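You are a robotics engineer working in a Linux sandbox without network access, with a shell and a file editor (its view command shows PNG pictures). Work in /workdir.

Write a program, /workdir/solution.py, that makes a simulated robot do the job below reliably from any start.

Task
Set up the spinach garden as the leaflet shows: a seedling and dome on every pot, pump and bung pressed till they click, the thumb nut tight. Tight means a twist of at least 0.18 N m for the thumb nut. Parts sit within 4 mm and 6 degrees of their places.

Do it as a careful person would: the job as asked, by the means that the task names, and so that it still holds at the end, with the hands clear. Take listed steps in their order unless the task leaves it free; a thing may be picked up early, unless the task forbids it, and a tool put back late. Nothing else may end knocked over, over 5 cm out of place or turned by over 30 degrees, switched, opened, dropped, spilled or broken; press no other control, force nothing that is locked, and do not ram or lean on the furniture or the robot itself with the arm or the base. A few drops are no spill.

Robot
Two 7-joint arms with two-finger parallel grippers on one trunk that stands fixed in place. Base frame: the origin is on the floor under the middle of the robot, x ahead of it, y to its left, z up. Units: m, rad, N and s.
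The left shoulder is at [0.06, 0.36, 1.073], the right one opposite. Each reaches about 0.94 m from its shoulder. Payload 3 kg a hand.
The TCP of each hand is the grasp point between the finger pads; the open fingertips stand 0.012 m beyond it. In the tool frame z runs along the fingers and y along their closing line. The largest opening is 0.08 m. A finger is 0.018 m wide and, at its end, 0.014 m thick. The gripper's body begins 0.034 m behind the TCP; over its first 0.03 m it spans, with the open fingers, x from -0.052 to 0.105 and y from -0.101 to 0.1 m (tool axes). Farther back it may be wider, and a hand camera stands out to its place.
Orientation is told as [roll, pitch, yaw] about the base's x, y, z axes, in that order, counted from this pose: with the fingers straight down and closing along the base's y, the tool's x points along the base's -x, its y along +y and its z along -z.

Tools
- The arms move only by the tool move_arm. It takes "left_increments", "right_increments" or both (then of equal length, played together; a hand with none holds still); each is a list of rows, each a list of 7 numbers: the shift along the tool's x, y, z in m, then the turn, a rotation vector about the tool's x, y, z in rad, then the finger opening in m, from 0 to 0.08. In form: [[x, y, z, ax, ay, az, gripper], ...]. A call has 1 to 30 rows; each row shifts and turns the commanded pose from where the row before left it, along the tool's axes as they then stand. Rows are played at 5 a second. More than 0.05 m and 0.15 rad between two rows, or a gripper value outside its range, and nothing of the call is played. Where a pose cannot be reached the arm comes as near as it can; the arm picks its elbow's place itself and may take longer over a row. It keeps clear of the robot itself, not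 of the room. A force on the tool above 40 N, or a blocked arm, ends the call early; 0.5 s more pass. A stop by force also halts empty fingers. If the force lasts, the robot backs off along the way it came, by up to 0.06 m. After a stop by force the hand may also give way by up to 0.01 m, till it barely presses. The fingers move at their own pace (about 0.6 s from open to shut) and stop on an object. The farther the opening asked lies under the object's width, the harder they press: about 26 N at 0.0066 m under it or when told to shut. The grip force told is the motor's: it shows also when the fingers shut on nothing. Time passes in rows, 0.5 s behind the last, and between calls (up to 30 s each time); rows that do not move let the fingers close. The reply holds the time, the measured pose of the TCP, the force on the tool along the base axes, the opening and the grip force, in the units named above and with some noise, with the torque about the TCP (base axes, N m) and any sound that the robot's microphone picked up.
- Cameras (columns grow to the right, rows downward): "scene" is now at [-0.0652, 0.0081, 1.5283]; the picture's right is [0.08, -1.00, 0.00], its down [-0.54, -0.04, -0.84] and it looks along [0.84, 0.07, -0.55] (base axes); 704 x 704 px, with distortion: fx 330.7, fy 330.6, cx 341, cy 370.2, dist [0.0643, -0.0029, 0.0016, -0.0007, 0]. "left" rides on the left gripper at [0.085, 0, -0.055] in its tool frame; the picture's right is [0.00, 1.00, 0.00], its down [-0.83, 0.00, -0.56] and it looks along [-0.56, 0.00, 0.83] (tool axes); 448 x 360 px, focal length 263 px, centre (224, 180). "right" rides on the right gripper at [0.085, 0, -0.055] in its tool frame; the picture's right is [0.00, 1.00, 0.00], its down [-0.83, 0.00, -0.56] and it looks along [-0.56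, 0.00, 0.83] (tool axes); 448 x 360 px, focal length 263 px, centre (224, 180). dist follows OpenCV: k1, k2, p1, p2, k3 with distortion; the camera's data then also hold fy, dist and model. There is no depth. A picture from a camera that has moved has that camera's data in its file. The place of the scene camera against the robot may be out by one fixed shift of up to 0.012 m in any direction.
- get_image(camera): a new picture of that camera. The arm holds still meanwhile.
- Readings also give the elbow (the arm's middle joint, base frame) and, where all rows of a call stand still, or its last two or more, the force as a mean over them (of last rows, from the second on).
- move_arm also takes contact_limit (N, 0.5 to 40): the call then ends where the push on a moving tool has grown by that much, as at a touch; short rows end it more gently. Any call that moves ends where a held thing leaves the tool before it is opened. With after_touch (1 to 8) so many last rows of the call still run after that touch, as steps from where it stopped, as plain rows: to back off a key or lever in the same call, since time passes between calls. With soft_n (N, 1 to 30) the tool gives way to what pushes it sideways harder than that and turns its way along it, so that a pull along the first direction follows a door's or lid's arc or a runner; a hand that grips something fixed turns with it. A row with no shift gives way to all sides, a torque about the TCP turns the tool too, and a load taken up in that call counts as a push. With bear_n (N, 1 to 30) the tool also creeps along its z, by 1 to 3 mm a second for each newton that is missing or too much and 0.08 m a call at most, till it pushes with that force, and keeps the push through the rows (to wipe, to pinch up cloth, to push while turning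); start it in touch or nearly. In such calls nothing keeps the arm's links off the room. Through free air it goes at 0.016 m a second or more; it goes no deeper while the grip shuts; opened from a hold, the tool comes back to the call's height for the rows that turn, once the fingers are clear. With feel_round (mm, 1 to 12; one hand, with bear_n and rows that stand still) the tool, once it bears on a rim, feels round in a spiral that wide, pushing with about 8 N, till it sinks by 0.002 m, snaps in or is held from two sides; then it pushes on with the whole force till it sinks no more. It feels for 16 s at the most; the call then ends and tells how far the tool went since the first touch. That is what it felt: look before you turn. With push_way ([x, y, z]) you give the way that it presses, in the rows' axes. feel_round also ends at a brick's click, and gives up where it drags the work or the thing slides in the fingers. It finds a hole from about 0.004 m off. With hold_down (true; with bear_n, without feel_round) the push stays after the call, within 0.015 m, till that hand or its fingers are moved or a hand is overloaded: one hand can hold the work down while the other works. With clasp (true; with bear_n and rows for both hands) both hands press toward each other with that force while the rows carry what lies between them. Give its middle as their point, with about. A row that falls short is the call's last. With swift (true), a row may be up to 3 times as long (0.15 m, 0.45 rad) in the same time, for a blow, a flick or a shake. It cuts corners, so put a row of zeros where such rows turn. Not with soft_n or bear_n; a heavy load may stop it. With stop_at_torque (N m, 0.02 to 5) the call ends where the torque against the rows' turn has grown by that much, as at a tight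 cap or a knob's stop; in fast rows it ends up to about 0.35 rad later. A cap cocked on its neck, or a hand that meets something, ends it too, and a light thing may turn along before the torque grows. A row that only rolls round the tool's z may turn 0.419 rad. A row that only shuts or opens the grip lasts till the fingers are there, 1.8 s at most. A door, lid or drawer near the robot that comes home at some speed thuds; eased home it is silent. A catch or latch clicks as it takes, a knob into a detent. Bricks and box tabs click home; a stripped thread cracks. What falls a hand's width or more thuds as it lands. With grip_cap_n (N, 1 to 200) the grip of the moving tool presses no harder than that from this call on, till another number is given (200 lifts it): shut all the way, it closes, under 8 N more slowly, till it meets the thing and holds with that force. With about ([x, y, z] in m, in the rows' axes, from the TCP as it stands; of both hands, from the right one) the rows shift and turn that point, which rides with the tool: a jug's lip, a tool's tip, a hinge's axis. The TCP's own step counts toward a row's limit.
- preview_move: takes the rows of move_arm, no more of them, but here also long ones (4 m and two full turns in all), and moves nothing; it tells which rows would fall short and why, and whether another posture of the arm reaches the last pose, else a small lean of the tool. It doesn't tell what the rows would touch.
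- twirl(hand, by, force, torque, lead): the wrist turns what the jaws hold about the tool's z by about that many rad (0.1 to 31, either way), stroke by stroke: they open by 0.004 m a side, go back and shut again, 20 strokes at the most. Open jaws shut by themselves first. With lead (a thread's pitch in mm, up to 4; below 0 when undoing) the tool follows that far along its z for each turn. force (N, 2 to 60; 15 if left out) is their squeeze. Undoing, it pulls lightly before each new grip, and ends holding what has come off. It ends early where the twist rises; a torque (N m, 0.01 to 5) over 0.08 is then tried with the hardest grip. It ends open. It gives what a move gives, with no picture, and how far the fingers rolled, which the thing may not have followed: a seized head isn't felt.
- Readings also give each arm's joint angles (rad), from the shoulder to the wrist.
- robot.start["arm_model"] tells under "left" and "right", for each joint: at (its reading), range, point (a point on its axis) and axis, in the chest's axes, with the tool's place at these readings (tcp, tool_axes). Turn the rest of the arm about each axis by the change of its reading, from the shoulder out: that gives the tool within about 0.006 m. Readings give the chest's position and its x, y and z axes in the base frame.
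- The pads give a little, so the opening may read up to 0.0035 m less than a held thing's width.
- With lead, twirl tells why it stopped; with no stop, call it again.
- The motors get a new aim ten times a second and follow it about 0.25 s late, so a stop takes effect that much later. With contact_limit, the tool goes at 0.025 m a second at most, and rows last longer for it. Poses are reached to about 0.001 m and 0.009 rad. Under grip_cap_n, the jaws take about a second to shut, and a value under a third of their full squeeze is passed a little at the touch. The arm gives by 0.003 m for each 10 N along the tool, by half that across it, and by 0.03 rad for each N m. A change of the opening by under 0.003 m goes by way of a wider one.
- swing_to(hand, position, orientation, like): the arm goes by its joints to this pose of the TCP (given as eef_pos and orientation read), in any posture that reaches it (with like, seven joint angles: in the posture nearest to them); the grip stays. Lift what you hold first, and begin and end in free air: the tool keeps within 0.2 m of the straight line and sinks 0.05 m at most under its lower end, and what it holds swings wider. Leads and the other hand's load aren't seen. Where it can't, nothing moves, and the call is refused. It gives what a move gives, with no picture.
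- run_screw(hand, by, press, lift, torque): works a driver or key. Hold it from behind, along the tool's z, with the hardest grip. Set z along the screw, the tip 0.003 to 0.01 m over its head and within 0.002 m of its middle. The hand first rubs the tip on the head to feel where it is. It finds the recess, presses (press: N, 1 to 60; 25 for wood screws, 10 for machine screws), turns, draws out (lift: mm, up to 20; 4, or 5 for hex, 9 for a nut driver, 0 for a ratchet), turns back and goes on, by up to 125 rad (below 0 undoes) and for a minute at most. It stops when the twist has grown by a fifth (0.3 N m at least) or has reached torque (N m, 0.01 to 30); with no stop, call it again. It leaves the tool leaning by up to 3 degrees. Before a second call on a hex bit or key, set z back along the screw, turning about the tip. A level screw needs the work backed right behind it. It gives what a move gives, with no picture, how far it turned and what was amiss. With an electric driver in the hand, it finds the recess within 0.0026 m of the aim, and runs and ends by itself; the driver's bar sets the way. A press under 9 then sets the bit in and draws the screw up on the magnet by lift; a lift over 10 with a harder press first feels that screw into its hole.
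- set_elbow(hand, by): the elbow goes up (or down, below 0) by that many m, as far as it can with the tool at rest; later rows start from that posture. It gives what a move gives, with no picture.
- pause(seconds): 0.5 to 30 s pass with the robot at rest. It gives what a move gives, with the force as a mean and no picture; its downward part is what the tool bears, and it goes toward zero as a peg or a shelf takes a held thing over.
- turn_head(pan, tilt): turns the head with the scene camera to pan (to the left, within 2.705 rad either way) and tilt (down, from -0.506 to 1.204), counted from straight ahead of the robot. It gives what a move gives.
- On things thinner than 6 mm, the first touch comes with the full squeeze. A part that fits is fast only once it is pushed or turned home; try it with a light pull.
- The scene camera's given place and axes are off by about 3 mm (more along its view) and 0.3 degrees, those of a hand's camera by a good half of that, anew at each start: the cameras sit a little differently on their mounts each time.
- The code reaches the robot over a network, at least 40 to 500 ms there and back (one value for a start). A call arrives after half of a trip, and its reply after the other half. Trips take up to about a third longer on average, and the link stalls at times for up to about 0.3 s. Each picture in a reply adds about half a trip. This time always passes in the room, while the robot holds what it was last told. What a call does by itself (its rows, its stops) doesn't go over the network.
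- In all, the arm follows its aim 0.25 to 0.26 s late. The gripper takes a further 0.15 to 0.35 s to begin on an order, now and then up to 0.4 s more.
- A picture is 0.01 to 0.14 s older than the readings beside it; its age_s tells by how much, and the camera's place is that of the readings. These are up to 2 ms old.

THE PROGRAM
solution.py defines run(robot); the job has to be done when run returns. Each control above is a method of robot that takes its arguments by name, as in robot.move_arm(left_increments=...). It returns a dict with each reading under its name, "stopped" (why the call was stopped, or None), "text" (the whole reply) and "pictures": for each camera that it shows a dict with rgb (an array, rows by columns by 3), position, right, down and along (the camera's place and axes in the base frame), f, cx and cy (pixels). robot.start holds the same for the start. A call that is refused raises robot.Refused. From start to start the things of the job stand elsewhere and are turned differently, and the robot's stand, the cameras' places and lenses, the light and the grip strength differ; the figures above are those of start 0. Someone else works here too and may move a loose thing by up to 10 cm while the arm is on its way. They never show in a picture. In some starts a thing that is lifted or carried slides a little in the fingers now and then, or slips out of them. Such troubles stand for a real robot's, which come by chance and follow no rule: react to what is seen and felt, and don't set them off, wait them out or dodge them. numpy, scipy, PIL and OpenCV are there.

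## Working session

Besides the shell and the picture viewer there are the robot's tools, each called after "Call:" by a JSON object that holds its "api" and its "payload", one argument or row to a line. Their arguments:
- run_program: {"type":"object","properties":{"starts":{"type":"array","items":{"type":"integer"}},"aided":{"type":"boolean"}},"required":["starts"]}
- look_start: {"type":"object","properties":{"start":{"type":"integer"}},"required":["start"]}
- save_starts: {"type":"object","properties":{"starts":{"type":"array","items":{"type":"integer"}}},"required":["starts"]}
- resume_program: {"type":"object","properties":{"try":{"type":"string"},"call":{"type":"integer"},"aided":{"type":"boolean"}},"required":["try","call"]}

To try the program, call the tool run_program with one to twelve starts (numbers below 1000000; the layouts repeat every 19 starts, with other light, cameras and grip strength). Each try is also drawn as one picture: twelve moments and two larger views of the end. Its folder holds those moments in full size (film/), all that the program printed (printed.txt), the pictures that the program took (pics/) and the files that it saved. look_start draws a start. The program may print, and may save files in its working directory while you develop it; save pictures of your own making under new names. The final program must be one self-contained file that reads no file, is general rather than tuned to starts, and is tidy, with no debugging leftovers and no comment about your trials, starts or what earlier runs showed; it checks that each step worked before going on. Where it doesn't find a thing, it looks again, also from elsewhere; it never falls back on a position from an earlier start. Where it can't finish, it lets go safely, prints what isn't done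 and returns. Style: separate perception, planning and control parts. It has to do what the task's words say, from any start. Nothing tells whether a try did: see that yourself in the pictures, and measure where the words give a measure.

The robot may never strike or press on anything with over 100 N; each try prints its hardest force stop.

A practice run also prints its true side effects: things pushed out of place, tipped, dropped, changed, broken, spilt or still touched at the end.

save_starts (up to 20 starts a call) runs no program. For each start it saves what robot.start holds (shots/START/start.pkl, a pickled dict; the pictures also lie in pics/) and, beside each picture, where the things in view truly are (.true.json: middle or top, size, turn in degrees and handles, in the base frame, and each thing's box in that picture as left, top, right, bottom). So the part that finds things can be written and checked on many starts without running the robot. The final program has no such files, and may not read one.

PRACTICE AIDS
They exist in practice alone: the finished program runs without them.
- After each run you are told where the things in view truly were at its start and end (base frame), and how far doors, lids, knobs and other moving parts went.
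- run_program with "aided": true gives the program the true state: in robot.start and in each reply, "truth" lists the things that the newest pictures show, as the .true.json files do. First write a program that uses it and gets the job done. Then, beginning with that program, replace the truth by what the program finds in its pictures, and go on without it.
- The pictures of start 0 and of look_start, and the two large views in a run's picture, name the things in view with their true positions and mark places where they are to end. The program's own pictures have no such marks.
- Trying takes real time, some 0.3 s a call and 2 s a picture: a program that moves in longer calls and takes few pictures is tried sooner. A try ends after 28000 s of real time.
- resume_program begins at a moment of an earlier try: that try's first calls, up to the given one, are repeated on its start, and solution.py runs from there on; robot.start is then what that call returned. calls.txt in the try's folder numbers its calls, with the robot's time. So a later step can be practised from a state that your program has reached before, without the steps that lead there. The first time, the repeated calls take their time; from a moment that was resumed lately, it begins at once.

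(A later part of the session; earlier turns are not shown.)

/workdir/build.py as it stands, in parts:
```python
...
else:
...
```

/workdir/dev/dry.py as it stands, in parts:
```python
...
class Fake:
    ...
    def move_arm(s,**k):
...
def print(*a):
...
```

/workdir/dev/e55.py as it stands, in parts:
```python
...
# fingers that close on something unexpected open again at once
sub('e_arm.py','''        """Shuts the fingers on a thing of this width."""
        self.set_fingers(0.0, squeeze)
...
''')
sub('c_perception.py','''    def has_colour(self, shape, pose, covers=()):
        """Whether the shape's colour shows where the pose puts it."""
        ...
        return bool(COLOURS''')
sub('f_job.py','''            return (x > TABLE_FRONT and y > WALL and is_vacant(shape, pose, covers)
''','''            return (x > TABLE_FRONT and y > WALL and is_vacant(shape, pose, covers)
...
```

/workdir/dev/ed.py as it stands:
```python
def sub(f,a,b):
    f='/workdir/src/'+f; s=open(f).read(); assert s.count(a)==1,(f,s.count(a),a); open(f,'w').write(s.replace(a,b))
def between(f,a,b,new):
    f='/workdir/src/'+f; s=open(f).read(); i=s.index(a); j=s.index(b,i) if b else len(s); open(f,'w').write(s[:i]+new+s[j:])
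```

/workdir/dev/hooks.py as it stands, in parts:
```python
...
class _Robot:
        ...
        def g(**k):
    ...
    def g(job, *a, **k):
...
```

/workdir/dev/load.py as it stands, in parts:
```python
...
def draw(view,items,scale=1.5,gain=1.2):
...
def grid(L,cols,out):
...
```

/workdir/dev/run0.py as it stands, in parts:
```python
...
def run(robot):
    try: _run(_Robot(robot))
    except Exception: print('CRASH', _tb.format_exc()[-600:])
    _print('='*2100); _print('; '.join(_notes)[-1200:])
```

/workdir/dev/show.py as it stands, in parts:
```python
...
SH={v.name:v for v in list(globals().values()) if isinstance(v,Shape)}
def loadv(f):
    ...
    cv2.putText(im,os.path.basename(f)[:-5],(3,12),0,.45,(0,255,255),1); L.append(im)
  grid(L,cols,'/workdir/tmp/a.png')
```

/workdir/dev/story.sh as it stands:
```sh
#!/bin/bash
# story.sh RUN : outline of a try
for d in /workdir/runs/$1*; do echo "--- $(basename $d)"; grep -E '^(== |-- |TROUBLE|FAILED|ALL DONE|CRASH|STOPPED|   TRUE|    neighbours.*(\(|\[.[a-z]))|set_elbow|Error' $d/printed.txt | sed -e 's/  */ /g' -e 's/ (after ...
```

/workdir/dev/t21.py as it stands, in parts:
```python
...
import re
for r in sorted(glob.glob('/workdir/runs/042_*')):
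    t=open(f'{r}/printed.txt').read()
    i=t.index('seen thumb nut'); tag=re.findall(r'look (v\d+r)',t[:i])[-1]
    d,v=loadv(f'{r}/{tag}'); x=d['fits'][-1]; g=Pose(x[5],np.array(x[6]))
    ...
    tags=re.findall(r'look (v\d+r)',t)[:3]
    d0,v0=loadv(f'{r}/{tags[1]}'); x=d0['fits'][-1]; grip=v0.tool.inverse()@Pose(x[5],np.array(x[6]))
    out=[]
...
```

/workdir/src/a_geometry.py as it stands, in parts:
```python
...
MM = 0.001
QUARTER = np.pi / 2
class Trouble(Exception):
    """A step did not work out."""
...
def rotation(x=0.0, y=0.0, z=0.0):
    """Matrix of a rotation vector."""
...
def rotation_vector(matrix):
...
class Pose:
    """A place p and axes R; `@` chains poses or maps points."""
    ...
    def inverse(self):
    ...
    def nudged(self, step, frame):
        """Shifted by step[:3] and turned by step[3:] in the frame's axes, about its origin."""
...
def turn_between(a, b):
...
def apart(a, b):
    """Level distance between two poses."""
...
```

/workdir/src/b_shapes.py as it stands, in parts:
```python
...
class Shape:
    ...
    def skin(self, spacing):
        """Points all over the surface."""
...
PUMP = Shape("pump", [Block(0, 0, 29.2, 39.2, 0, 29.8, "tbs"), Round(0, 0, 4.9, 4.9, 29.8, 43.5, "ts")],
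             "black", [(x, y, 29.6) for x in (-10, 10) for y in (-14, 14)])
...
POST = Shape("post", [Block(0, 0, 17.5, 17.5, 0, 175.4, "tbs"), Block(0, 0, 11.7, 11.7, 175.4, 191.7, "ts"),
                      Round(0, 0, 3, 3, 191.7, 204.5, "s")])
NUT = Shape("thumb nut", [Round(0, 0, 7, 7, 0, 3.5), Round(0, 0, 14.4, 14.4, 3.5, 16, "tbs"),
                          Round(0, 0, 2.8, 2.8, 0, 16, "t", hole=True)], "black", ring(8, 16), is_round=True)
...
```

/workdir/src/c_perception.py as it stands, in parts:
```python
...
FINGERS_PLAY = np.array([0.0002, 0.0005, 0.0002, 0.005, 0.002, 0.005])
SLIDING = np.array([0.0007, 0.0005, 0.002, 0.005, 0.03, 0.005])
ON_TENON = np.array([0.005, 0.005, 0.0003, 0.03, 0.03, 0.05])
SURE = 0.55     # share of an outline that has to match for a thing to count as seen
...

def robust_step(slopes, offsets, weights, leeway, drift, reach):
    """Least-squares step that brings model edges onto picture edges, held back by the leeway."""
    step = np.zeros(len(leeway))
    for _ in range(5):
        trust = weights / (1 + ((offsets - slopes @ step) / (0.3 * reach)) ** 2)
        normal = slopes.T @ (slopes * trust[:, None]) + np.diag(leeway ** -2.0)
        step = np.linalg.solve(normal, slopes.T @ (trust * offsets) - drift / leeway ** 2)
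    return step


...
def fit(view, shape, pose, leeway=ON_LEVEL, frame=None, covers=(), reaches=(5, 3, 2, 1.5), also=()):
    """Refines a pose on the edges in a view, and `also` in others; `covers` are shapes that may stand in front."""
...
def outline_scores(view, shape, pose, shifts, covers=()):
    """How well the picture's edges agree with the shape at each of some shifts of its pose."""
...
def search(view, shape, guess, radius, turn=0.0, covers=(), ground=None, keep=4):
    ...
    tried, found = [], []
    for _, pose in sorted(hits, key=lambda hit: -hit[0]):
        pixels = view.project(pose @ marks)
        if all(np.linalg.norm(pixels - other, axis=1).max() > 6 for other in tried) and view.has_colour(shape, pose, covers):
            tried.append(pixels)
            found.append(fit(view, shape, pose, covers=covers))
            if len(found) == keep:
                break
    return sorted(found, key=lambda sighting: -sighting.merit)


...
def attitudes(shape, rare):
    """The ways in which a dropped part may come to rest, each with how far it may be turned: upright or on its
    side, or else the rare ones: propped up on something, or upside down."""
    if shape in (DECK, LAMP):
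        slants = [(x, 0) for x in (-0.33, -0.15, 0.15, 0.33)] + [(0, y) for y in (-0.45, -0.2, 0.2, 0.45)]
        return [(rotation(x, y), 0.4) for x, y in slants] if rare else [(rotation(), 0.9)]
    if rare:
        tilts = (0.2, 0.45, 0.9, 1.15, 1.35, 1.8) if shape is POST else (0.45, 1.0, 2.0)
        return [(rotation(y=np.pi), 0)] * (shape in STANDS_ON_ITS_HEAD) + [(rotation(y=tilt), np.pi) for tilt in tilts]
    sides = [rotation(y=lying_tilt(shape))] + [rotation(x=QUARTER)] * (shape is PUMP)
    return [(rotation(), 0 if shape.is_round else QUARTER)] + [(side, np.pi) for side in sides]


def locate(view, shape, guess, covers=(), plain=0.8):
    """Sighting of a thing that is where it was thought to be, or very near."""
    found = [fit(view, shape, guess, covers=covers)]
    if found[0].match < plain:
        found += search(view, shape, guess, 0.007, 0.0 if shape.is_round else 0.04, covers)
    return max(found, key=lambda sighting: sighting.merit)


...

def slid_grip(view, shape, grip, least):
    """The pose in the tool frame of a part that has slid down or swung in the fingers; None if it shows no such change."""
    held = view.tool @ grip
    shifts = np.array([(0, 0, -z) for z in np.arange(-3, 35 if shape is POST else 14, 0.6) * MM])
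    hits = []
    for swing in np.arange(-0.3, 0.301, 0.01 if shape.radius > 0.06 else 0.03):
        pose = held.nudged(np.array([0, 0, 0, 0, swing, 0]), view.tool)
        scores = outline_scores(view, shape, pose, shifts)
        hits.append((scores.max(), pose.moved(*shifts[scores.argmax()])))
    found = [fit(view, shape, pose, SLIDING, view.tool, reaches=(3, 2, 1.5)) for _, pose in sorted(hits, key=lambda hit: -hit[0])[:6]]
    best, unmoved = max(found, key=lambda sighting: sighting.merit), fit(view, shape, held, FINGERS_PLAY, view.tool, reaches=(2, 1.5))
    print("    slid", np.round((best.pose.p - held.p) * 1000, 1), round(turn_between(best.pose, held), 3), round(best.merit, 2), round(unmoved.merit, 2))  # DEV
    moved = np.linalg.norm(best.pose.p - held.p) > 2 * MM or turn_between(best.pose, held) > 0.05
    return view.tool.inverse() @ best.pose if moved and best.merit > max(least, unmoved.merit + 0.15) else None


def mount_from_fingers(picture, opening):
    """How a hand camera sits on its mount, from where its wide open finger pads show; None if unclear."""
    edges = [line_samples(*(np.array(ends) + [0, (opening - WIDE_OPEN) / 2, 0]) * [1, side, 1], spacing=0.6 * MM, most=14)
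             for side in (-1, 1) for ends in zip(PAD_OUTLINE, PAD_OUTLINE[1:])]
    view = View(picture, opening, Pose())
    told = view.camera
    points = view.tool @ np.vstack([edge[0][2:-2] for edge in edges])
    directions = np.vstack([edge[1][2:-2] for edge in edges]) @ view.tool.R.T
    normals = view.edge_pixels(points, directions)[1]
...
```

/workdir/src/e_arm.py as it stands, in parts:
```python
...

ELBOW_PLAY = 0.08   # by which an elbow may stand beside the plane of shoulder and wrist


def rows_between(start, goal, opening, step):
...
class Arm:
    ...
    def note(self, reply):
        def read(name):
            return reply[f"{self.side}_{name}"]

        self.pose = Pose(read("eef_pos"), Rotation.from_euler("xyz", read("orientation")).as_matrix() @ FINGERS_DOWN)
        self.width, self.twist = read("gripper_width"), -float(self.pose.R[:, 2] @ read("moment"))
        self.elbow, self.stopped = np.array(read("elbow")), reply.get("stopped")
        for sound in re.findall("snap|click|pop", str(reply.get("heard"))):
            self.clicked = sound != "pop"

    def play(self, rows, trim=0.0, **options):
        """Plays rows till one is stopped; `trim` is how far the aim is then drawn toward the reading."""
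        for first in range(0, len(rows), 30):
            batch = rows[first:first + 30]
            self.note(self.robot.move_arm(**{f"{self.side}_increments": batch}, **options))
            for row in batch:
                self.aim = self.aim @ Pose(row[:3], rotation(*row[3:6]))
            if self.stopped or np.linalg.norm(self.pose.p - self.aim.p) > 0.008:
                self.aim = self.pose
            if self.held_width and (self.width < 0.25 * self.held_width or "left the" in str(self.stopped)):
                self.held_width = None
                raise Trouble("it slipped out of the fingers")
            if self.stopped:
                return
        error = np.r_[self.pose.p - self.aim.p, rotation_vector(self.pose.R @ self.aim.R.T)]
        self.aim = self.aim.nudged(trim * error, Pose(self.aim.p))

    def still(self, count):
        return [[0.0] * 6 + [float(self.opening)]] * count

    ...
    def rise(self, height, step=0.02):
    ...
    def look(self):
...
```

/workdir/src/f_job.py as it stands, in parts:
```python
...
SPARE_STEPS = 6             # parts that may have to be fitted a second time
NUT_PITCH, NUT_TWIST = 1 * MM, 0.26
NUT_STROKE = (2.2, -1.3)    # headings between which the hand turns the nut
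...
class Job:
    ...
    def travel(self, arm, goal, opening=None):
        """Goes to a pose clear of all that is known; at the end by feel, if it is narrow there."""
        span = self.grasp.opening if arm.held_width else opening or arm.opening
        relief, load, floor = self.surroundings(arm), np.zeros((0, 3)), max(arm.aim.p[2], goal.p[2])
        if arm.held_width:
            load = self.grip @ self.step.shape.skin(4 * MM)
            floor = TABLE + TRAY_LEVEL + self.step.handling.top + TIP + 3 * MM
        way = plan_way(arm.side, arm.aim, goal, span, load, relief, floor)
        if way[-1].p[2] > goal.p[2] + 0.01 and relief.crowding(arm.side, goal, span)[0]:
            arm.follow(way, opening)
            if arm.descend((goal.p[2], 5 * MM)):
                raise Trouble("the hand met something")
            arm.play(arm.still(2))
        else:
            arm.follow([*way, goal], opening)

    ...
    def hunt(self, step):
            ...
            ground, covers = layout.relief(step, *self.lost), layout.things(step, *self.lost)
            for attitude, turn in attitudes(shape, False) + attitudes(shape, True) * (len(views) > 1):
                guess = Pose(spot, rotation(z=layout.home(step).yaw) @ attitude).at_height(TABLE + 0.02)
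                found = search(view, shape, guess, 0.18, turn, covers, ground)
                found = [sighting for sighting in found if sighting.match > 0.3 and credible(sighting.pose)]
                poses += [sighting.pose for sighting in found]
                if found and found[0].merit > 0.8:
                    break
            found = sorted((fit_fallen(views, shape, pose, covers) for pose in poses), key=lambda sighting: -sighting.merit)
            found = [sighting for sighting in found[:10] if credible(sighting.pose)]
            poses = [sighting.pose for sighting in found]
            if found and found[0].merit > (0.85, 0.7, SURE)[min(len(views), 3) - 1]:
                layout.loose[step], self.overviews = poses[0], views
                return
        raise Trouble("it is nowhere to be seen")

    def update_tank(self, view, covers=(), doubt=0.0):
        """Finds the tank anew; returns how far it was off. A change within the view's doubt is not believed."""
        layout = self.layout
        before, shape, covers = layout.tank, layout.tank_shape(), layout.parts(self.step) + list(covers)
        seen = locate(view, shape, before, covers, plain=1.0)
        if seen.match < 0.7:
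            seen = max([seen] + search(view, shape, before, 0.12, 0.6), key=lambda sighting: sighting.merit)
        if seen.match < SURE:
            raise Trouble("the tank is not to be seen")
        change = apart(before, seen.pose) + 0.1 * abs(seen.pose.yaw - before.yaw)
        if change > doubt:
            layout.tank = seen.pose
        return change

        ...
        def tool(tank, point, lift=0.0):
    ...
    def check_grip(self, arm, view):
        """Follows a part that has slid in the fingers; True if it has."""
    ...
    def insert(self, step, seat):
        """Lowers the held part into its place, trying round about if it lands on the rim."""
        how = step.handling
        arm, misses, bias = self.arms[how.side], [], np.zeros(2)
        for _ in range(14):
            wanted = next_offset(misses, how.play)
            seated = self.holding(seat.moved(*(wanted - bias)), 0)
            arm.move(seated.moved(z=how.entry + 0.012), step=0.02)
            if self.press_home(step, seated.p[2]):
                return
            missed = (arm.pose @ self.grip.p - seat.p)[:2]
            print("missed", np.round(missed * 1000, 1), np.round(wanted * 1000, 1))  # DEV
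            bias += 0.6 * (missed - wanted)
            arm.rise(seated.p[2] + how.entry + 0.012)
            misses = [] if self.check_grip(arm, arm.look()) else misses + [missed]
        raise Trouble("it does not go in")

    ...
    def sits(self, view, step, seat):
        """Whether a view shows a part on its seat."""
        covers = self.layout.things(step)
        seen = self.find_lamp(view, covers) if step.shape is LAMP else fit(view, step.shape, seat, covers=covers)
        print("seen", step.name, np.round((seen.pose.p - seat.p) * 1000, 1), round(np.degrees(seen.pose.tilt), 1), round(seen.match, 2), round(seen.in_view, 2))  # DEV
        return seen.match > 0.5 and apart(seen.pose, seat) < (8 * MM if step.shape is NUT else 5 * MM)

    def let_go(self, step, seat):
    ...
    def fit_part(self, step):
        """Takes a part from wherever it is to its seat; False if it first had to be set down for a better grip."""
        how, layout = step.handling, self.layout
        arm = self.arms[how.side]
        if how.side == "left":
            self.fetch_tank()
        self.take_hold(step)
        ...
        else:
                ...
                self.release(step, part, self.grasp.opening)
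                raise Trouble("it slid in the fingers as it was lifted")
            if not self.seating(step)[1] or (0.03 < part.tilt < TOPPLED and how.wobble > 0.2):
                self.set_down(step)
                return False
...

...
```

```bash
cd /workdir/dev; cat > e56.py <<'E'
from ed import *
sub('e_arm.py','''        self.width, self.twist = read("gripper_width"), -float(self.pose.R[:, 2] @ read("moment"))
''','''        self.width, self.squeeze = read("gripper_width"), read("gripper_force")
        self.twist = -float(self.pose.R[:, 2] @ read("moment"))
''')
sub('e_arm.py','''            if self.held_width and (self.width < 0.25 * self.held_width or "left the" in str(self.stopped)):
                self.held_width = None
                raise Trouble("it slipped out of the fingers")
            if self.stopped:
''','''            if self.held_width:
                self.check_hold()
            if self.stopped:
''')
sub('e_arm.py','''    def still(self, count):''','''    def check_hold(self):
        """Makes sure that there is still something between the fingers; slack ones are shut again first."""
        stopped = self.stopped
        if self.squeeze < SLACK and "left the" not in str(stopped):
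            self.note(self.robot.move_arm(**{f"{self.side}_increments": self.still(3)}))
            self.stopped = self.stopped or stopped
        if self.width < 0.25 * self.held_width or "left the" in str(self.stopped):
            self.held_width = None
            raise Trouble("it slipped out of the fingers")

    def still(self, count):''')
sub('e_arm.py','''ELBOW_PLAY = 0.08   # by which an elbow may stand beside the plane of shoulder and wrist
''','''ELBOW_PLAY = 0.08   # by which an elbow may stand beside the plane of shoulder and wrist
SLACK = 2.0         # grip force under which the fingers hold nothing fast
''')
between('c_perception.py','def slid_grip','def mount_from','''def slid_grip(view, shape, grip, least):
    """The pose in the tool frame of a part that has slid down or swung in the fingers; None if it shows no such change.

    The pump may also have spun about its round nozzle.
    """
    held = view.tool @ grip
    shifts = np.array([(0, 0, -z) for z in np.arange(-3, 35 if shape is POST else 14, 0.6) * MM])
    swings = np.arange(-0.3, 0.301, 0.01 if shape.radius > 0.06 else 0.03)
    spins, leeway = (np.arange(-0.3, 0.301, 0.06), SPINNING) if shape is PUMP else ([0], SLIDING)
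    hits = []
    for swing, spin in itertools.product(swings, spins):
        pose = held.nudged(np.array([0, 0, 0, 0, swing, spin]), view.tool)
        scores = outline_scores(view, shape, pose, shifts)
        hits.append((scores.max(), pose.moved(*shifts[scores.argmax()])))
    hits.sort(key=lambda hit: -hit[0])
    best = max((fit(view, shape, pose, leeway, view.tool, reaches=(3, 2, 1.5)) for _, pose in hits[:6]), key=merit)
    unmoved = fit(view, shape, held, FINGERS_PLAY, view.tool, reaches=(2, 1.5))
    print("    slid", np.round((best.pose.p - held.p) * 1000, 1), round(turn_between(best.pose, held), 3), round(best.merit, 2), round(unmoved.merit, 2))  # DEV
    moved = np.linalg.norm(best.pose.p - held.p) > 2 * MM or turn_between(best.pose, held) > 0.04
    return view.tool.inverse() @ best.pose if moved and best.merit > max(least, unmoved.merit + 0.15) else None


''')
sub('c_perception.py','''ON_TENON =''','''SPINNING = np.array([0.0007, 0.0005, 0.002, 0.005, 0.03, 0.1])
ON_TENON =''')
sub('c_perception.py','''def robust_step(''','''def merit(sighting):
    return sighting.merit


def robust_step(''')
sub('c_perception.py','sorted(found, key=lambda sighting: -sighting.merit)','sorted(found, key=merit, reverse=True)')
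sub('c_perception.py','max(found, key=lambda sighting: sighting.merit)','max(found, key=merit)')
sub('f_job.py','for pose in poses), key=lambda sighting: -sighting.merit)','for pose in poses), key=merit, reverse=True)')
sub('f_job.py','0.12, 0.6), key=lambda sighting: sighting.merit)','0.12, 0.6), key=merit)')
sub('c_perception.py','''    return [(rotation(), 0 if shape.is_round else QUARTER)] +''','''    return [(rotation(), {PUMP: QUARTER, POST: QUARTER / 2}.get(shape, 0))] +''')
sub('f_job.py','''            arm.rise(seated.p[2] + how.entry + 0.012)
''','''            arm.rise(seated.p[2] + (how.hover if step.shape is PUMP else how.entry + 0.012))
''')
sub('f_job.py','''        return seen.match > 0.5 and apart(seen.pose, seat) < (8 * MM if step.shape is NUT else 5 * MM)
''','''        least, farthest = (0.35, 8 * MM) if step.shape is NUT else (0.5, 5 * MM)
        return seen.match > least and apart(seen.pose, seat) < farthest
''')
sub('f_job.py','''            load = self.grip @ self.step.shape.skin(4 * MM)
''','''            load = self.grip @ self.step.shape.skin(4 * MM)
            load[:, 2] += SWING * np.abs(load[:, 0])
''')
sub('f_job.py','''NUT_PITCH, NUT''','''SWING = 0.15                # by which a part may swing in the fingers on its way
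NUT_PITCH, NUT''')
sub('f_job.py','''                raise Trouble("it slid in the fingers as it was lifted")
''','''                raise Trouble("it slid in the fingers as it was lifted")
            self.check_grip(arm, arm.look())
''')
E
python3 e56.py; cat > t22.py <<'E'
from show import *
import re
for r in sorted(glob.glob('/workdir/runs/042_*')):
    t=open(f'{r}/printed.txt').read(); t=t[t.index('== pump'):]
    tags=re.findall(r'look (v\d+r)',t)[:3]
    d0,v0=loadv(f'{r}/{tags[1]}'); x=d0['fits'][-1]; grip=v0.tool.inverse()@Pose(x[5],np.array(x[6]))
    d,v=loadv(f'{r}/{tags[2]}'); t0=time.time(); g=slid_grip(v,PUMP,grip,SURE); print(r[-3:],g and np.round(rotation_vector(g.R@grip.R.T),3),round(time.time()-t0,1))
E
python3 t22.py | paste - -; timeout 500 python3 dry.py 3 0 | tail -5 | cut -c1-200
```

```text
    slid [ 0.5 -0.1  1.2] 0.008 0.92 0.38	114 None 0.4
    slid [0.9 0.1 0.4] 0.016 0.84 0.53	115 None 0.5
    slid [-0.1 -0.  -0.2] 0.05 0.8 0.57	116 [0.    0.004 0.05 ] 0.4
    slid [0.1 0.3 0.9] 0.008 0.89 0.9	117 None 0.5
    slid [-0.  -0.1  0.6] 0.006 0.91 0.86	118 None 0.4
    slid [-0.3  0.1  0.8] 0.02 0.85 0.79	119 None 0.5
    slid [ 0.  -0.2  1.5] 0.01 0.86 0.33	120 None 0.4
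    slid [-0.  -0.1 -0.4] 0.08 0.8 0.54	121 [0.001 0.004 0.08 ] 0.4
    slid [ 0.7 -0.1  0.5] 0.027 0.88 0.83	122 None 0.4
    slid [-0.  -0.1  1.2] 0.005 0.88 0.73	123 None 0.5
    slid [-0.3 -0.1  0.7] 0.005 0.84 0.81	124 None 0.4
    slid [0.4 0.1 1.1] 0.011 0.85 0.4	125 None 0.5
```

```bash
cd /workdir/dev; sed -n 1,100p dry.py | cut -c1-220
```

```text
"""Kinematic dry run of the whole job: dry.py LAYOUTS SEEDS [move|drop]"""
exec(open("load.py").read())
import sys
LAY=pickle.load(open('lay.pkl','rb'))
class Fake:
    class Refused(Exception): pass
    def __init__(s,n):
        s.start=pickle.load(open(f'/workdir/shots/{n}/start.pkl','rb')); s.r=dict(s.start); s.calls=0; s.notes=[]
    def move_arm(s,**k):
        side='left' if 'left_increments' in k else 'right'; job=s.job; arm=job.arms[side]; at=arm.aim; s.calls+=1
        rel=job.layout.relief(job.step,others=[(hand_shape(WIDE_OPEN),o.pose) for o in job.arms.values() if o is not arm]); worst=(0,); 
        where=next((f.name for f in reversed(__import__('traceback').extract_stack()) if 'f_job' in f.filename and f.name!='travel'),'')
        for row in k[side+'_increments']:
            nxt=at@Pose(row[:3],rotation(*row[3:6])); P=Posture(side,nxt)
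            if P.stretch>.7165: s.note(f'REACH {where} {P.stretch:.3f} {np.round(nxt.p,3)}')
            elif not P.is_sound(.72): s.note(f'posture {where} tw{P.twist:.1f} b{P.bend:.2f} r{P.roll:.1f}')
            w=row[6] or arm.held_width or .03; pts=arm_points(side,nxt,w)
            if (nxt@pts)[:,1].min()<WALL-.02: s.note(f'WALL {where}')
            d=rel.depths(nxt@pts).max()
            if arm.held_width and job.grip and where in('carry','set_down','park') and 'contact_limit' not in k and w<.08: d=max(d,rel.depths(nxt@job.grip@job.step.shape.hull).max())
            if d>worst[0] and where not in ('move_tank',): worst=(d,nxt.p)
            at=nxt
        if worst[0]>.001 and where not in ('press_home','tighten','turn_stroke'): s.note(f'HIT {where} {worst[0]*1000:.0f}')
        s.r[side+'_eef_pos']=at.p; s.r[side+'_orientation']=Rotation.from_matrix(at.R@FINGERS_DOWN).as_euler('xyz')
        if row[6]: s.r[side+'_gripper_width']=row[6]
        s.r[side+'_elbow']=SHOULDERS[side]; return s.r
    def note(s,t):
        t=f"{s.job.step.name if s.job.step else '-'}: {t}"
        if not s.notes or s.notes[-1].split()[:4]!=t.split()[:4]: s.notes.append(t)
class V:
    def __init__(s,t): s.tool=t
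Arm.look=lambda a: V(a.pose)
def _grasp(a,w,squeeze=0): a.opening=0.; a.held_width=a.width=w; a.robot.r[a.side+'_gripper_width']=w
Arm.grasp=_grasp
_desc=Arm.descend
def _d(a,*legs,limit=3.):
    if limit==2: _desc(a,(legs[-1][0]+.025,.01)); return True
    return _desc(a,*[(h,.01) for h,_ in legs])
Arm.descend=_d
def _ph(job,step,floor): a=job.arms[step.handling.side]; _desc(a,(floor,.02)); a.clicked=True; return True
Job.press_home=_ph
def _ts(job,arm):
    arm.roll(heading(arm.pose)-NUT_STROKE[1],.15); job.n=getattr(job,'n',0)+1; return job.n>1
Job.turn_stroke=_ts; Job.square_lamp=lambda j,a:None
Imprint=lambda *a: None; Job.check_grip=lambda *a: False; Job.update_tank=lambda *a,**k: 0.; Job.sits=lambda *a: True
Job.find_lamp=lambda *a: Sighting(Pose()); Job.pot_offset=lambda *a: np.zeros(3)
TRUE={}
def locate(view,shape,guess,covers=()):
    t=TRUE.get('p'); return Sighting(guess,1,1) if t is None else Sighting(guess,0,1)
locate_astray=lambda v,o,shape,pose,c: locate(v,shape,pose)
def _hunt(job,step):
    last=job.layout.loose[step]; arm=job.arms[step.handling.side]
    v=[job.overview(arm,(last.p+(job.last_held or last).p)/2,y) for y in (0.,QUARTER,-1.2)[:TRUE['views']]]
    job.layout.loose[step]=TRUE.pop('p'); job.overviews=v
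Job.hunt=_hunt
_print=print
def print(*a):
    if a[0]=='TROUBLE': R.notes.append(' '.join(map(str,a)))
def moved(job,step,rng):
    lay=job.layout; rel=lay.relief(step)
    for _ in range(300):
        a=rng.uniform(0,6.3); p=lay.loose[step].moved(*rng.uniform(.045,.095)*np.array([np.cos(a),np.sin(a)])); pts=p@step.shape.skin(4*MM)
        d=rel.depths(pts,True)
        if d.max()<MM and np.abs(rel.depths(pts[pts[:,2]<pts[:,2].min()+MM])).mean()<(6*MM if step.shape is DECK else MM) and pts[:,0].min()>TABLE_FRONT: return p
_complete=Job.complete
def _c(job,step):
    TRUE.clear()
    if MODE=='move' and rng.random()<.35 and step.shape not in (POST,STICK,SEEDLING): TRUE.update(p=moved(job,step,rng),views=rng.choice([1,1,3]))
    return _complete(job,step)
Job.complete=_c
lo,_,hi=sys.argv[1].partition('-'); MODE=(sys.argv+[''])[3]
for n in range(int(lo),int(hi or lo)+1):
  for seed in range(int(sys.argv[2])):
    rng=np.random.default_rng(seed*100+n); R=Fake(n); job=R.job=Job(R); t=time.time()
    job.survey=lambda: setattr(job,'layout',Layout(job.steps,*[Pose(p,r) for p,r,_,_ in LAY[n]]))
    try: job.work()
    except Trouble as e: R.notes.append(f'STOP {job.step.name} {e}')
    _print(n,seed,R.calls,f'{time.time()-t:.0f}s','; '.join(R.notes)[:700],flush=True)
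```

```bash
cd /workdir/dev; sed -i "s/s.r=dict(s.start); s.calls=0/s.r=dict(s.start,left_gripper_force=30,right_gripper_force=30); s.calls=0/" dry.py; (nohup python3 dry.py 0-18 1 move > ../tmp/dry_move.txt 2>&1 &); cd ..; sed -i "s/_print('='\*2100); _print/_print('\\\\n'*2100); _print/" dev/run0.py; tail -2 dev/run0.py; python3 build.py dev "drop=bung:r,pot 2:r,seedling 2:r,dome 3:r,post:r,lamp:r,thumb nut:r" && python3 -c "import runpy;runpy.run_path('solution.py')"
```

```text
    except Exception: print('CRASH', _tb.format_exc()[-600:])
    _print('\n'*2100); _print('; '.join(_notes)[-1200:])
2102 lines
```

Call:
{"api": "run_program", "payload": {
  "starts": [2,5,8,11],
  "aided": true
}}

```text
start 2: the program ran to its end; ended at 1242 s after 531 calls; force stops 0; side effects: none; picture: runs/043_start2/film.png
truly, at the start (base frame, m): garden tank middle [0.815, -0.005, 0.778], turned -87.0 degrees; planting deck middle [0.666, 0.312, 0.77], turned -89.0 degrees; net pot middle [0.612, -0.189, 0.77], turned -89.0 degrees; spinach seedling middle [0.679, -0.188, 0.781], turned -89.0 degrees; seedling dome middle [0.747, -0.187, 0.773], turned -89.0 degrees; net pot middle [0.613, -0.257, 0.77], turned -89.0 degrees; spinach seedling middle [0.68, -0.256, 0.781], turned -89.0 degrees; seedling dome middle [0.748, -0.255, 0.773], turned -89.0 degrees; net pot middle [0.614, -0.325, 0.77], turned -89.0 degrees; spinach seedling middle [0.681, -0.324, 0.781], turned -89.0 degrees; seedling dome middle [0.749, -0.323, 0.773], turned -89.0 degrees; net pot middle [0.615, -0.393, 0.77], turned -89.0 degrees; spinach seedling middle [0.682, -0.392, 0.781], turned -89.0 degrees; seedling dome middle [0.75, -0.391, 0.773], turned -89.0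 degrees; level stick middle [0.815, -0.186, 0.781], turned -89.0 degrees; lamp post middle [0.884, -0.287, 0.85], turned -89.0 degrees
truly, at the end (base frame, m): garden tank middle [0.661, -0.004, 0.778], turned -90.0 degrees; planting deck middle [0.645, -0.003, 0.82], turned -89.0 degrees; net pot middle [0.665, 0.081, 0.804], turned -87.0 degrees; spinach seedling middle [0.666, 0.081, 0.819], turned -89.0 degrees; seedling dome middle [0.664, 0.082, 0.842], turned -90.0 degrees; net pot middle [0.665, 0.025, 0.804], turned -89.0 degrees; spinach seedling middle [0.666, 0.026, 0.819], turned 171.0 degrees; seedling dome middle [0.665, 0.025, 0.842], turned -89.0 degrees; net pot middle [0.666, -0.031, 0.804], turned -90.0 degrees; spinach seedling middle [0.665, -0.03, 0.819], turned -90.0 degrees; seedling dome middle [0.666, -0.031, 0.842], turned -90.0 degrees; net pot middle [0.666, -0.087, 0.804], turned -90.0 degrees; spinach seedling middle [0.666, -0.087, 0.819], turned -89.0 degrees; seedling dome middle [0.667, -0.087, 0.842], turned -90.0 degrees; level stick middle [0.606, 0.071, 0.797], turned -89.0 degrees; lamp post middle [0.732, -0.003, 0.868], turned -90.0 degrees



































































































































































































































































































































































































































































































































































































































































































































































































































































































































































































































































































































































































































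































































































































































































































































































































































































































































































































































































































bung DROPPED at 0.50 #90; pot 2 DROPPED at 0.27 #148; seedling 2 DROPPED at 0.48 #221; seedling 2 the fingers did not close on it #247; dome 3 DROPPED at 0.57 #388; post DROPPED at 0.15 #442; lamp DROPPED at 0.75 #473; lamp the fingers met something beside it #484; lamp the fingers met something beside it #489; lamp the fingers met something beside it #494; lamp the fingers met something beside it #499; lamp the fingers met something beside it #504; lamp the fingers met something beside it #509; lamp the fingers met something beside it #514; lamp the fingers met something beside it #519; lamp the fingers met something beside it #524; Stopped at the lamp: the fingers met something beside it. #530

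start 5: the program ran to its end; ended at 1135 s after 560 calls; force stops 0; side effects: none; picture: runs/043_start5/film.png
truly, at the start (base frame, m): garden tank middle [0.856, 0.009, 0.778], turned -93.0 degrees; planting deck middle [0.678, 0.343, 0.77], turned -90.0 degrees; net pot middle [0.618, -0.174, 0.77], turned -93.0 degrees; spinach seedling middle [0.685, -0.178, 0.781], turned -93.0 degrees; seedling dome middle [0.753, -0.182, 0.773], turned -93.0 degrees; net pot middle [0.614, -0.242, 0.77], turned -93.0 degrees; spinach seedling middle [0.681, -0.246, 0.781], turned -93.0 degrees; seedling dome middle [0.749, -0.25, 0.773], turned -93.0 degrees; net pot middle [0.61, -0.31, 0.77], turned -93.0 degrees; spinach seedling middle [0.677, -0.314, 0.781], turned -93.0 degrees; seedling dome middle [0.745, -0.318, 0.773], turned -93.0 degrees; net pot middle [0.606, -0.378, 0.77], turned -93.0 degrees; spinach seedling middle [0.673, -0.382, 0.781], turned -93.0 degrees; seedling dome middle [0.741, -0.386, 0.773], turned -93.0 degrees; level stick middle [0.821, -0.186, 0.781], turned -93.0 degrees; lamp post middle [0.882, -0.292, 0.85], turned -93.0 degrees
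truly, at the end (base frame, m): garden tank middle [0.639, 0.003, 0.778], turned -96.0 degrees; planting deck middle [0.623, 0.005, 0.82], turned -96.0 degrees; net pot middle [0.65, 0.085, 0.804], turned -81.0 degrees; spinach seedling middle [0.65, 0.085, 0.819], turned -72.0 degrees; seedling dome middle [0.65, 0.086, 0.842], turned -76.0 degrees; net pot middle [0.646, 0.03, 0.804], turned -93.0 degrees; spinach seedling middle [0.646, 0.03, 0.819], turned -86.0 degrees; seedling dome middle [0.646, 0.03, 0.842], turned -105.0 degrees; net pot middle [0.639, -0.025, 0.804], turned -95.0 degrees; spinach seedling middle [0.639, -0.025, 0.819], turned -97.0 degrees; seedling dome middle [0.639, -0.025, 0.842], turned -159.0 degrees; net pot middle [0.634, -0.081, 0.804], turned -96.0 degrees; spinach seedling middle [0.634, -0.082, 0.819], turned -93.0 degrees; seedling dome middle [0.633, -0.082, 0.842], turned -96.0 degrees; level stick middle [0.593, 0.084, 0.797], turned -94.0 degrees; lamp post middle [0.71, -0.004, 0.868], turned -96.0 degrees



















































































































































































































































































































































































































































































































































































































































































































































































































































































































































































































































































































































































































































































































































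 arm was blocked (forearm on something outside); the commanded pose is now the measured one) #540; lamp the left arm did not get where it was sent (stopped in row 3 (left hand): the arm was blocked (forearm on something outside); the commanded pose is now the measured one) #542; lamp the left arm did not get where it was sent (stopped in row 3 (left hand): the arm was blocked (forearm on something outside); the commanded pose is now the measured one) #544; lamp the left arm did not get where it was sent (stopped in row 3 (left hand): the arm was blocked (forearm on something outside); the commanded pose is now the measured one) #546; lamp the left arm did not get where it was sent (stopped in row 3 (left hand): the arm was blocked (forearm on something outside); the commanded pose is now the measured one) #548; lamp the left arm did not get where it was sent (stopped in row 3 (left hand): the arm was blocked (forearm on something outside); the commanded pose is now the measured one) #550; Stopped at the lamp: the left arm did not get where it was sent (stopped in row 3 (left hand): the arm was blocked (forearm on something outside); the commanded pose is now the measured one). #559

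start 8: the program ran to its end; ended at 1576 s after 651 calls; force stops 0; side effects: none; picture: runs/043_start8/film.png
truly, at the start (base frame, m): garden tank middle [0.848, 0.022, 0.778], turned -91.0 degrees; planting deck middle [0.684, 0.314, 0.77], turned -88.0 degrees; net pot middle [0.61, -0.159, 0.77], turned -91.0 degrees; spinach seedling middle [0.677, -0.16, 0.781], turned -91.0 degrees; seedling dome middle [0.745, -0.161, 0.773], turned -91.0 degrees; net pot middle [0.609, -0.227, 0.77], turned -91.0 degrees; spinach seedling middle [0.676, -0.228, 0.781], turned -91.0 degrees; seedling dome middle [0.744, -0.229, 0.773], turned -91.0 degrees; net pot middle [0.608, -0.295, 0.77], turned -91.0 degrees; spinach seedling middle [0.675, -0.296, 0.781], turned -91.0 degrees; seedling dome middle [0.743, -0.297, 0.773], turned -91.0 degrees; net pot middle [0.607, -0.363, 0.77], turned -91.0 degrees; spinach seedling middle [0.674, -0.364, 0.781], turned -91.0 degrees; seedling dome middle [0.742, -0.365, 0.773], turned -91.0 degrees; level stick middle [0.813, -0.162, 0.781], turned -91.0 degrees; lamp post middle [0.878, -0.265, 0.85], turned -91.0 degrees
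truly, at the end (base frame, m): garden tank middle [0.655, 0.026, 0.778], turned -90.0 degrees; planting deck middle [0.64, 0.027, 0.82], turned -90.0 degrees; net pot middle [0.66, 0.11, 0.804], turned -105.0 degrees; spinach seedling middle [0.661, 0.111, 0.819], turned -90.0 degrees; seedling dome middle [0.66, 0.11, 0.842], turned -90.0 degrees; net pot middle [0.66, 0.056, 0.804], turned -94.0 degrees; spinach seedling middle [0.661, 0.055, 0.819], turned 135.0 degrees; seedling dome middle [0.66, 0.056, 0.842], turned -90.0 degrees; net pot middle [0.66, -0.001, 0.804], turned -93.0 degrees; spinach seedling middle [0.66, -0.001, 0.819], turned -89.0 degrees; seedling dome middle [0.66, -0.001, 0.842], turned -89.0 degrees; net pot middle [0.66, -0.058, 0.804], turned -90.0 degrees; spinach seedling middle [0.659, -0.057, 0.819], turned -90.0 degrees; seedling dome middle [0.66, -0.058, 0.842], turned -90.0 degrees; level stick middle [0.601, 0.102, 0.797], turned -89.0 degrees; lamp post middle [0.726, 0.026, 0.868], turned -90.0 degrees
79.5/0.1 ey-0.32 q[0.1, 1.0, -1.4] 
ALL DONE
The garden is set up.





















































































































































































































































































































































































































































































































































































































































































































































































































































































































































































































































































































































































































































































































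































































































































































































































































































































































































































































































































































































































































































































































































































































bung DROPPED at 1.00 #73; pot 1 it slipped out of the fingers #180; pot 2 DROPPED at 0.29 #213; seedling 2 DROPPED at 0.96 #291; seedling 2 the fingers met something beside it #318; dome 3 DROPPED at 0.66 #423; post DROPPED at 0.99 #476; lamp DROPPED at 0.51 #514; thumb nut DROPPED at 0.34 #553; tight 0.0 0.24 #638; ALL DONE #651

start 11: the program ran to its end; ended at 312 s after 149 calls; force stops 0; side effects: none; picture: runs/043_start11/film.png
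truly, at the start (base frame, m): garden tank middle [0.843, 0.012, 0.778], turned -98.0 degrees; planting deck middle [0.687, 0.354, 0.77], turned -86.0 degrees; net pot middle [0.602, -0.198, 0.77], turned -90.0 degrees; spinach seedling middle [0.669, -0.197, 0.781], turned -90.0 degrees; seedling dome middle [0.737, -0.197, 0.773], turned -90.0 degrees; net pot middle [0.603, -0.266, 0.77], turned -90.0 degrees; spinach seedling middle [0.67, -0.265, 0.781], turned -90.0 degrees; seedling dome middle [0.738, -0.265, 0.773], turned -90.0 degrees; net pot middle [0.603, -0.334, 0.77], turned -90.0 degrees; spinach seedling middle [0.67, -0.333, 0.781], turned -90.0 degrees; seedling dome middle [0.738, -0.333, 0.773], turned -90.0 degrees; net pot middle [0.604, -0.402, 0.77], turned -90.0 degrees; spinach seedling middle [0.671, -0.401, 0.781], turned -90.0 degrees; seedling dome middle [0.739, -0.401, 0.773], turned -90.0 degrees; level stick middle [0.805, -0.196, 0.781], turned -90.0 degrees; lamp post middle [0.873, -0.298, 0.85], turned -90.0 degrees
truly, at the end (base frame, m): garden tank middle [0.633, -0.011, 0.778], turned -89.0 degrees; planting deck middle [0.617, -0.013, 0.82], turned -89.0 degrees; net pot middle [0.602, -0.198, 0.77], turned -90.0 degrees; spinach seedling middle [0.669, -0.197, 0.781], turned -90.0 degrees; seedling dome middle [0.737, -0.197, 0.773], turned -90.0 degrees; net pot middle [0.603, -0.266, 0.77], turned -90.0 degrees; spinach seedling middle [0.67, -0.265, 0.781], turned -90.0 degrees; seedling dome middle [0.738, -0.265, 0.773], turned -90.0 degrees; net pot middle [0.603, -0.334, 0.77], turned -90.0 degrees; spinach seedling middle [0.67, -0.333, 0.781], turned -90.0 degrees; seedling dome middle [0.738, -0.333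, 0.773], turned -90.0 degrees; net pot middle [0.604, -0.402, 0.77], turned -90.0 degrees; spinach seedling middle [0.671, -0.401, 0.781], turned -90.0 degrees; seedling dome middle [0.739, -0.401, 0.773], turned -90.0 degrees; level stick middle [0.577, 0.061, 0.797], turned -89.0 degrees; lamp post middle [0.873, -0.298, 0.85], turned -90.0 degrees





































































































































































































































































































































































































































































































































































































































































































































































































































































































































































































































































































































































































































































































































































































































































































































































































































































































































































































































































































































































































































































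bung DROPPED at 0.68 #75; bung the fingers met something beside it #98; bung the fingers met something beside it #103; bung the fingers met something beside it #108; bung the fingers met something beside it #114; bung the fingers met something beside it #119; bung the fingers met something beside it #125; bung the fingers met something beside it #130; bung the fingers met something beside it #136; bung the fingers met something beside it #142; Stopped at the bung: the fingers met something beside it. #148
```

```bash
cd /workdir; sed -i "s/_print('\\\\n'\*2100); _print/_print('='*2100); _print/" dev/run0.py; cat tmp/dry_move.txt | cut -c1-250; for s in 2 5; do bash dev/story.sh 043_start$s 130 | sed -n '/^== lamp/,$p' | head -14; done; bash dev/story.sh 043_start11 130 | head -18; cd dev; python3 - <<'E'
from show import *
import re
L=[]
for r,key,ks in (('043_start2','lamp DROPPED',(1,2,3)),('043_start5','lamp DROPPED',(1,2,3)),('043_start11','bung DROPPED',(1,3,4))):
    t=open(f'/workdir/runs/{r}/printed.txt').read(); tags=re.findall(r'look (v\d+[lr])',t[t.index(key):])
    for k in ks:
        d,v=loadv(f'/workdir/runs/{r}/{tags[k]}'); fits=sorted(d['fits'],key=lambda x:x[3])[-1:]
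        im=draw(v,[(SH[x[0]],Pose(x[1],np.array(x[2]))) for x in fits if x[0] in SH],1.1); cv2.putText(im,tags[k],(3,12),0,.45,(0,255,255),1); L.append(im)
grid(L,3,'/workdir/tmp/a.png')
E
```

```text
0 0 205 31s 
1 0 209 27s 
2 0 207 40s 
3 0 207 34s 
4 0 208 30s 
5 0 216 31s bung: HIT take_hold 19; bung: HIT fit_part 11; bung: posture set_down tw0.5 b0.32 r0.8; bung: posture set_down tw0.3 b0.26 r0.6; bung: posture set_down tw0.2 b0.22 r0.3; bung: posture set_down tw0.0 b0.21 r0.0; bung: posture set_down tw0.
6 0 209 32s 
7 0 202 52s 
8 0 207 45s 
9 0 226 51s bung: posture set_down tw0.5 b0.33 r0.8; bung: posture set_down tw0.4 b0.27 r0.6; bung: posture set_down tw0.2 b0.23 r0.3; bung: posture set_down tw0.0 b0.21 r0.0; bung: posture set_down tw0.2 b0.22 r-0.3; bung: posture set_down tw0.3 b0.
10 0 200 40s 
11 0 210 46s 
12 0 216 49s bung: HIT take_hold 3; bung: posture set_down tw0.3 b0.32 r0.5; bung: posture set_down tw0.2 b0.30 r0.3; bung: posture set_down tw0.0 b0.29 r0.1; bung: posture set_down tw0.1 b0.31 r-0.2
13 0 219 62s bung: HIT take_hold 145; bung: HIT fit_part 138; bung: posture set_down tw0.4 b0.33 r0.7; bung: posture set_down tw0.3 b0.29 r0.5; bung: posture set_down tw0.2 b0.27 r0.3; bung: posture set_down tw0.0 b0.27 r0.0; bung: posture set_down t
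14 0 194 33s 
15 0 215 29s bung: HIT take_hold 137; bung: HIT fit_part 130; bung: HIT set_down 86
16 0 207 28s 
17 0 207 35s 
18 0 202 30s pot 1: posture hover tw0.3 b0.33 r0.7
== lamp #464
-- hover #464 [ 0.02 -0.15 0. ] z 16 w 32.1 part [818.7 315.7 748. ] y1.1 t0.0 [False, 0, 0]
TROUBLE lamp DROPPED at 0.75
-- hover #474 [ 0.02 -0.15 0. ] z 16 w 32.1 part [818.5 314.3 748. ] y1.1 t0.0 [False, 0, 0]
-- hunt #476
-- hover #480 [ 0.39 -0.07 0.06] z 16 w 32.1 part [769.5 97.3 747.7] y22.9 t3.8 [False, 44, 71]
TROUBLE lamp the fingers met something beside it
-- hover #485 [ 0.4 -0.1 0.05] z 16 w 32.1 part [769.6 96.7 744.6] y23.0 t2.8 [False, 81, 107]
TROUBLE lamp the fingers met something beside it
-- hover #490 [ 0.4 -0.1 0.05] z 16 w 32.1 part [769.4 96.6 744.6] y23.0 t2.8 [False, 82, 108]
TROUBLE lamp the fingers met something beside it
-- hover #495 [ 0.4 -0.1 0.05] z 16 w 32.1 part [769.4 96.5 744.6] y23.1 t2.8 [False, 81, 108]
TROUBLE lamp the fingers met something beside it
-- hover #500 [ 0.4 -0.1 0.05] z 16 w 32.1 part [769.2 96.6 744.6] y23.0 t2.8 [False, 84, 109]
== lamp #446
-- hover #446 [ 0. -0.23 0. ] z 16 w 32.1 part [830.6 344.3 748. ] y0.1 t0.0 [False, 0, 0]
TROUBLE lamp DROPPED at 0.57
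-- hover #457 [-0. -0.23 0. ] z 16 w 32.1 part [830.6 343.2 748. ] y-0.1 t0.0 [False, 0, 0]
-- hunt #459
-- hover #461 [-0.05 -0.25 0. ] z 16 w 32.1 part [798.9 123.3 746. ] y-3.1 t0.0 [False, 0, 0]
TROUBLE lamp it does not go in
-- set_down #535
TROUBLE lamp the left arm did not get where it was sent (stopped in row 13 (left hand): the arm was blocked (forearm on something 
-- set_down #537
TROUBLE lamp the left arm did not get where it was sent (stopped in row 3 (left hand): the arm was blocked (forearm on something o
-- set_down #539
TROUBLE lamp the left arm did not get where it was sent (stopped in row 3 (left hand): the arm was blocked (forearm on something o
-- set_down #541
--- 043_start11
== bung #66
-- hover #66 [ 0.01 -0. 0. ] z 22 w 33.4 part [ 805.8 -263.3 748. ] y0.7 t0.0 [False, 0, 0]
TROUBLE bung DROPPED at 0.68
-- hover #76 [ 0.01 -0. 0. ] z 22 w 33.4 part [ 805.4 -264.2 748. ] y0.7 t0.0 [False, 0, 0]
-- hunt #78
 neighbours [] lost ['dome 3']
-- move_tank #82 [615. -12.3 740. ] y1.2 t0.0
-- hover #94 [2.76 0. 0. ] z 22 w 33.4 part [ 740.4 -110.2 740. ] y0.7 t0.0 [False, 39, 105]
TROUBLE bung the fingers met something beside it
-- hover #99 [ 2.37 0. -0. ] z 22 w 33.4 part [ 741. -109.8 740. ] y0.7 t0.0 [False, 49, 104]
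TROUBLE bung the fingers met something beside it
-- hover #104 [3.35 0. 0. ] z 22 w 33.4 part [ 740.8 -109.6 740. ] y0.7 t0.0 [False, 91, 175]
TROUBLE bung the fingers met something beside it
-- hover #109 [ 0.4 -0. -0. ] z 22 w 33.4 part [ 741.3 -109.3 740. ] y0.7 t0.0 [False, 132, 239]
TROUBLE bung the fingers met something beside it
-- hover #115 [ 1.98 0. -0. ] z 22 w 33.4 part [ 740.4 -109.5 740. ] y0.7 t0.0 [False, 148, 204]
TROUBLE bung the fingers met something beside it
```

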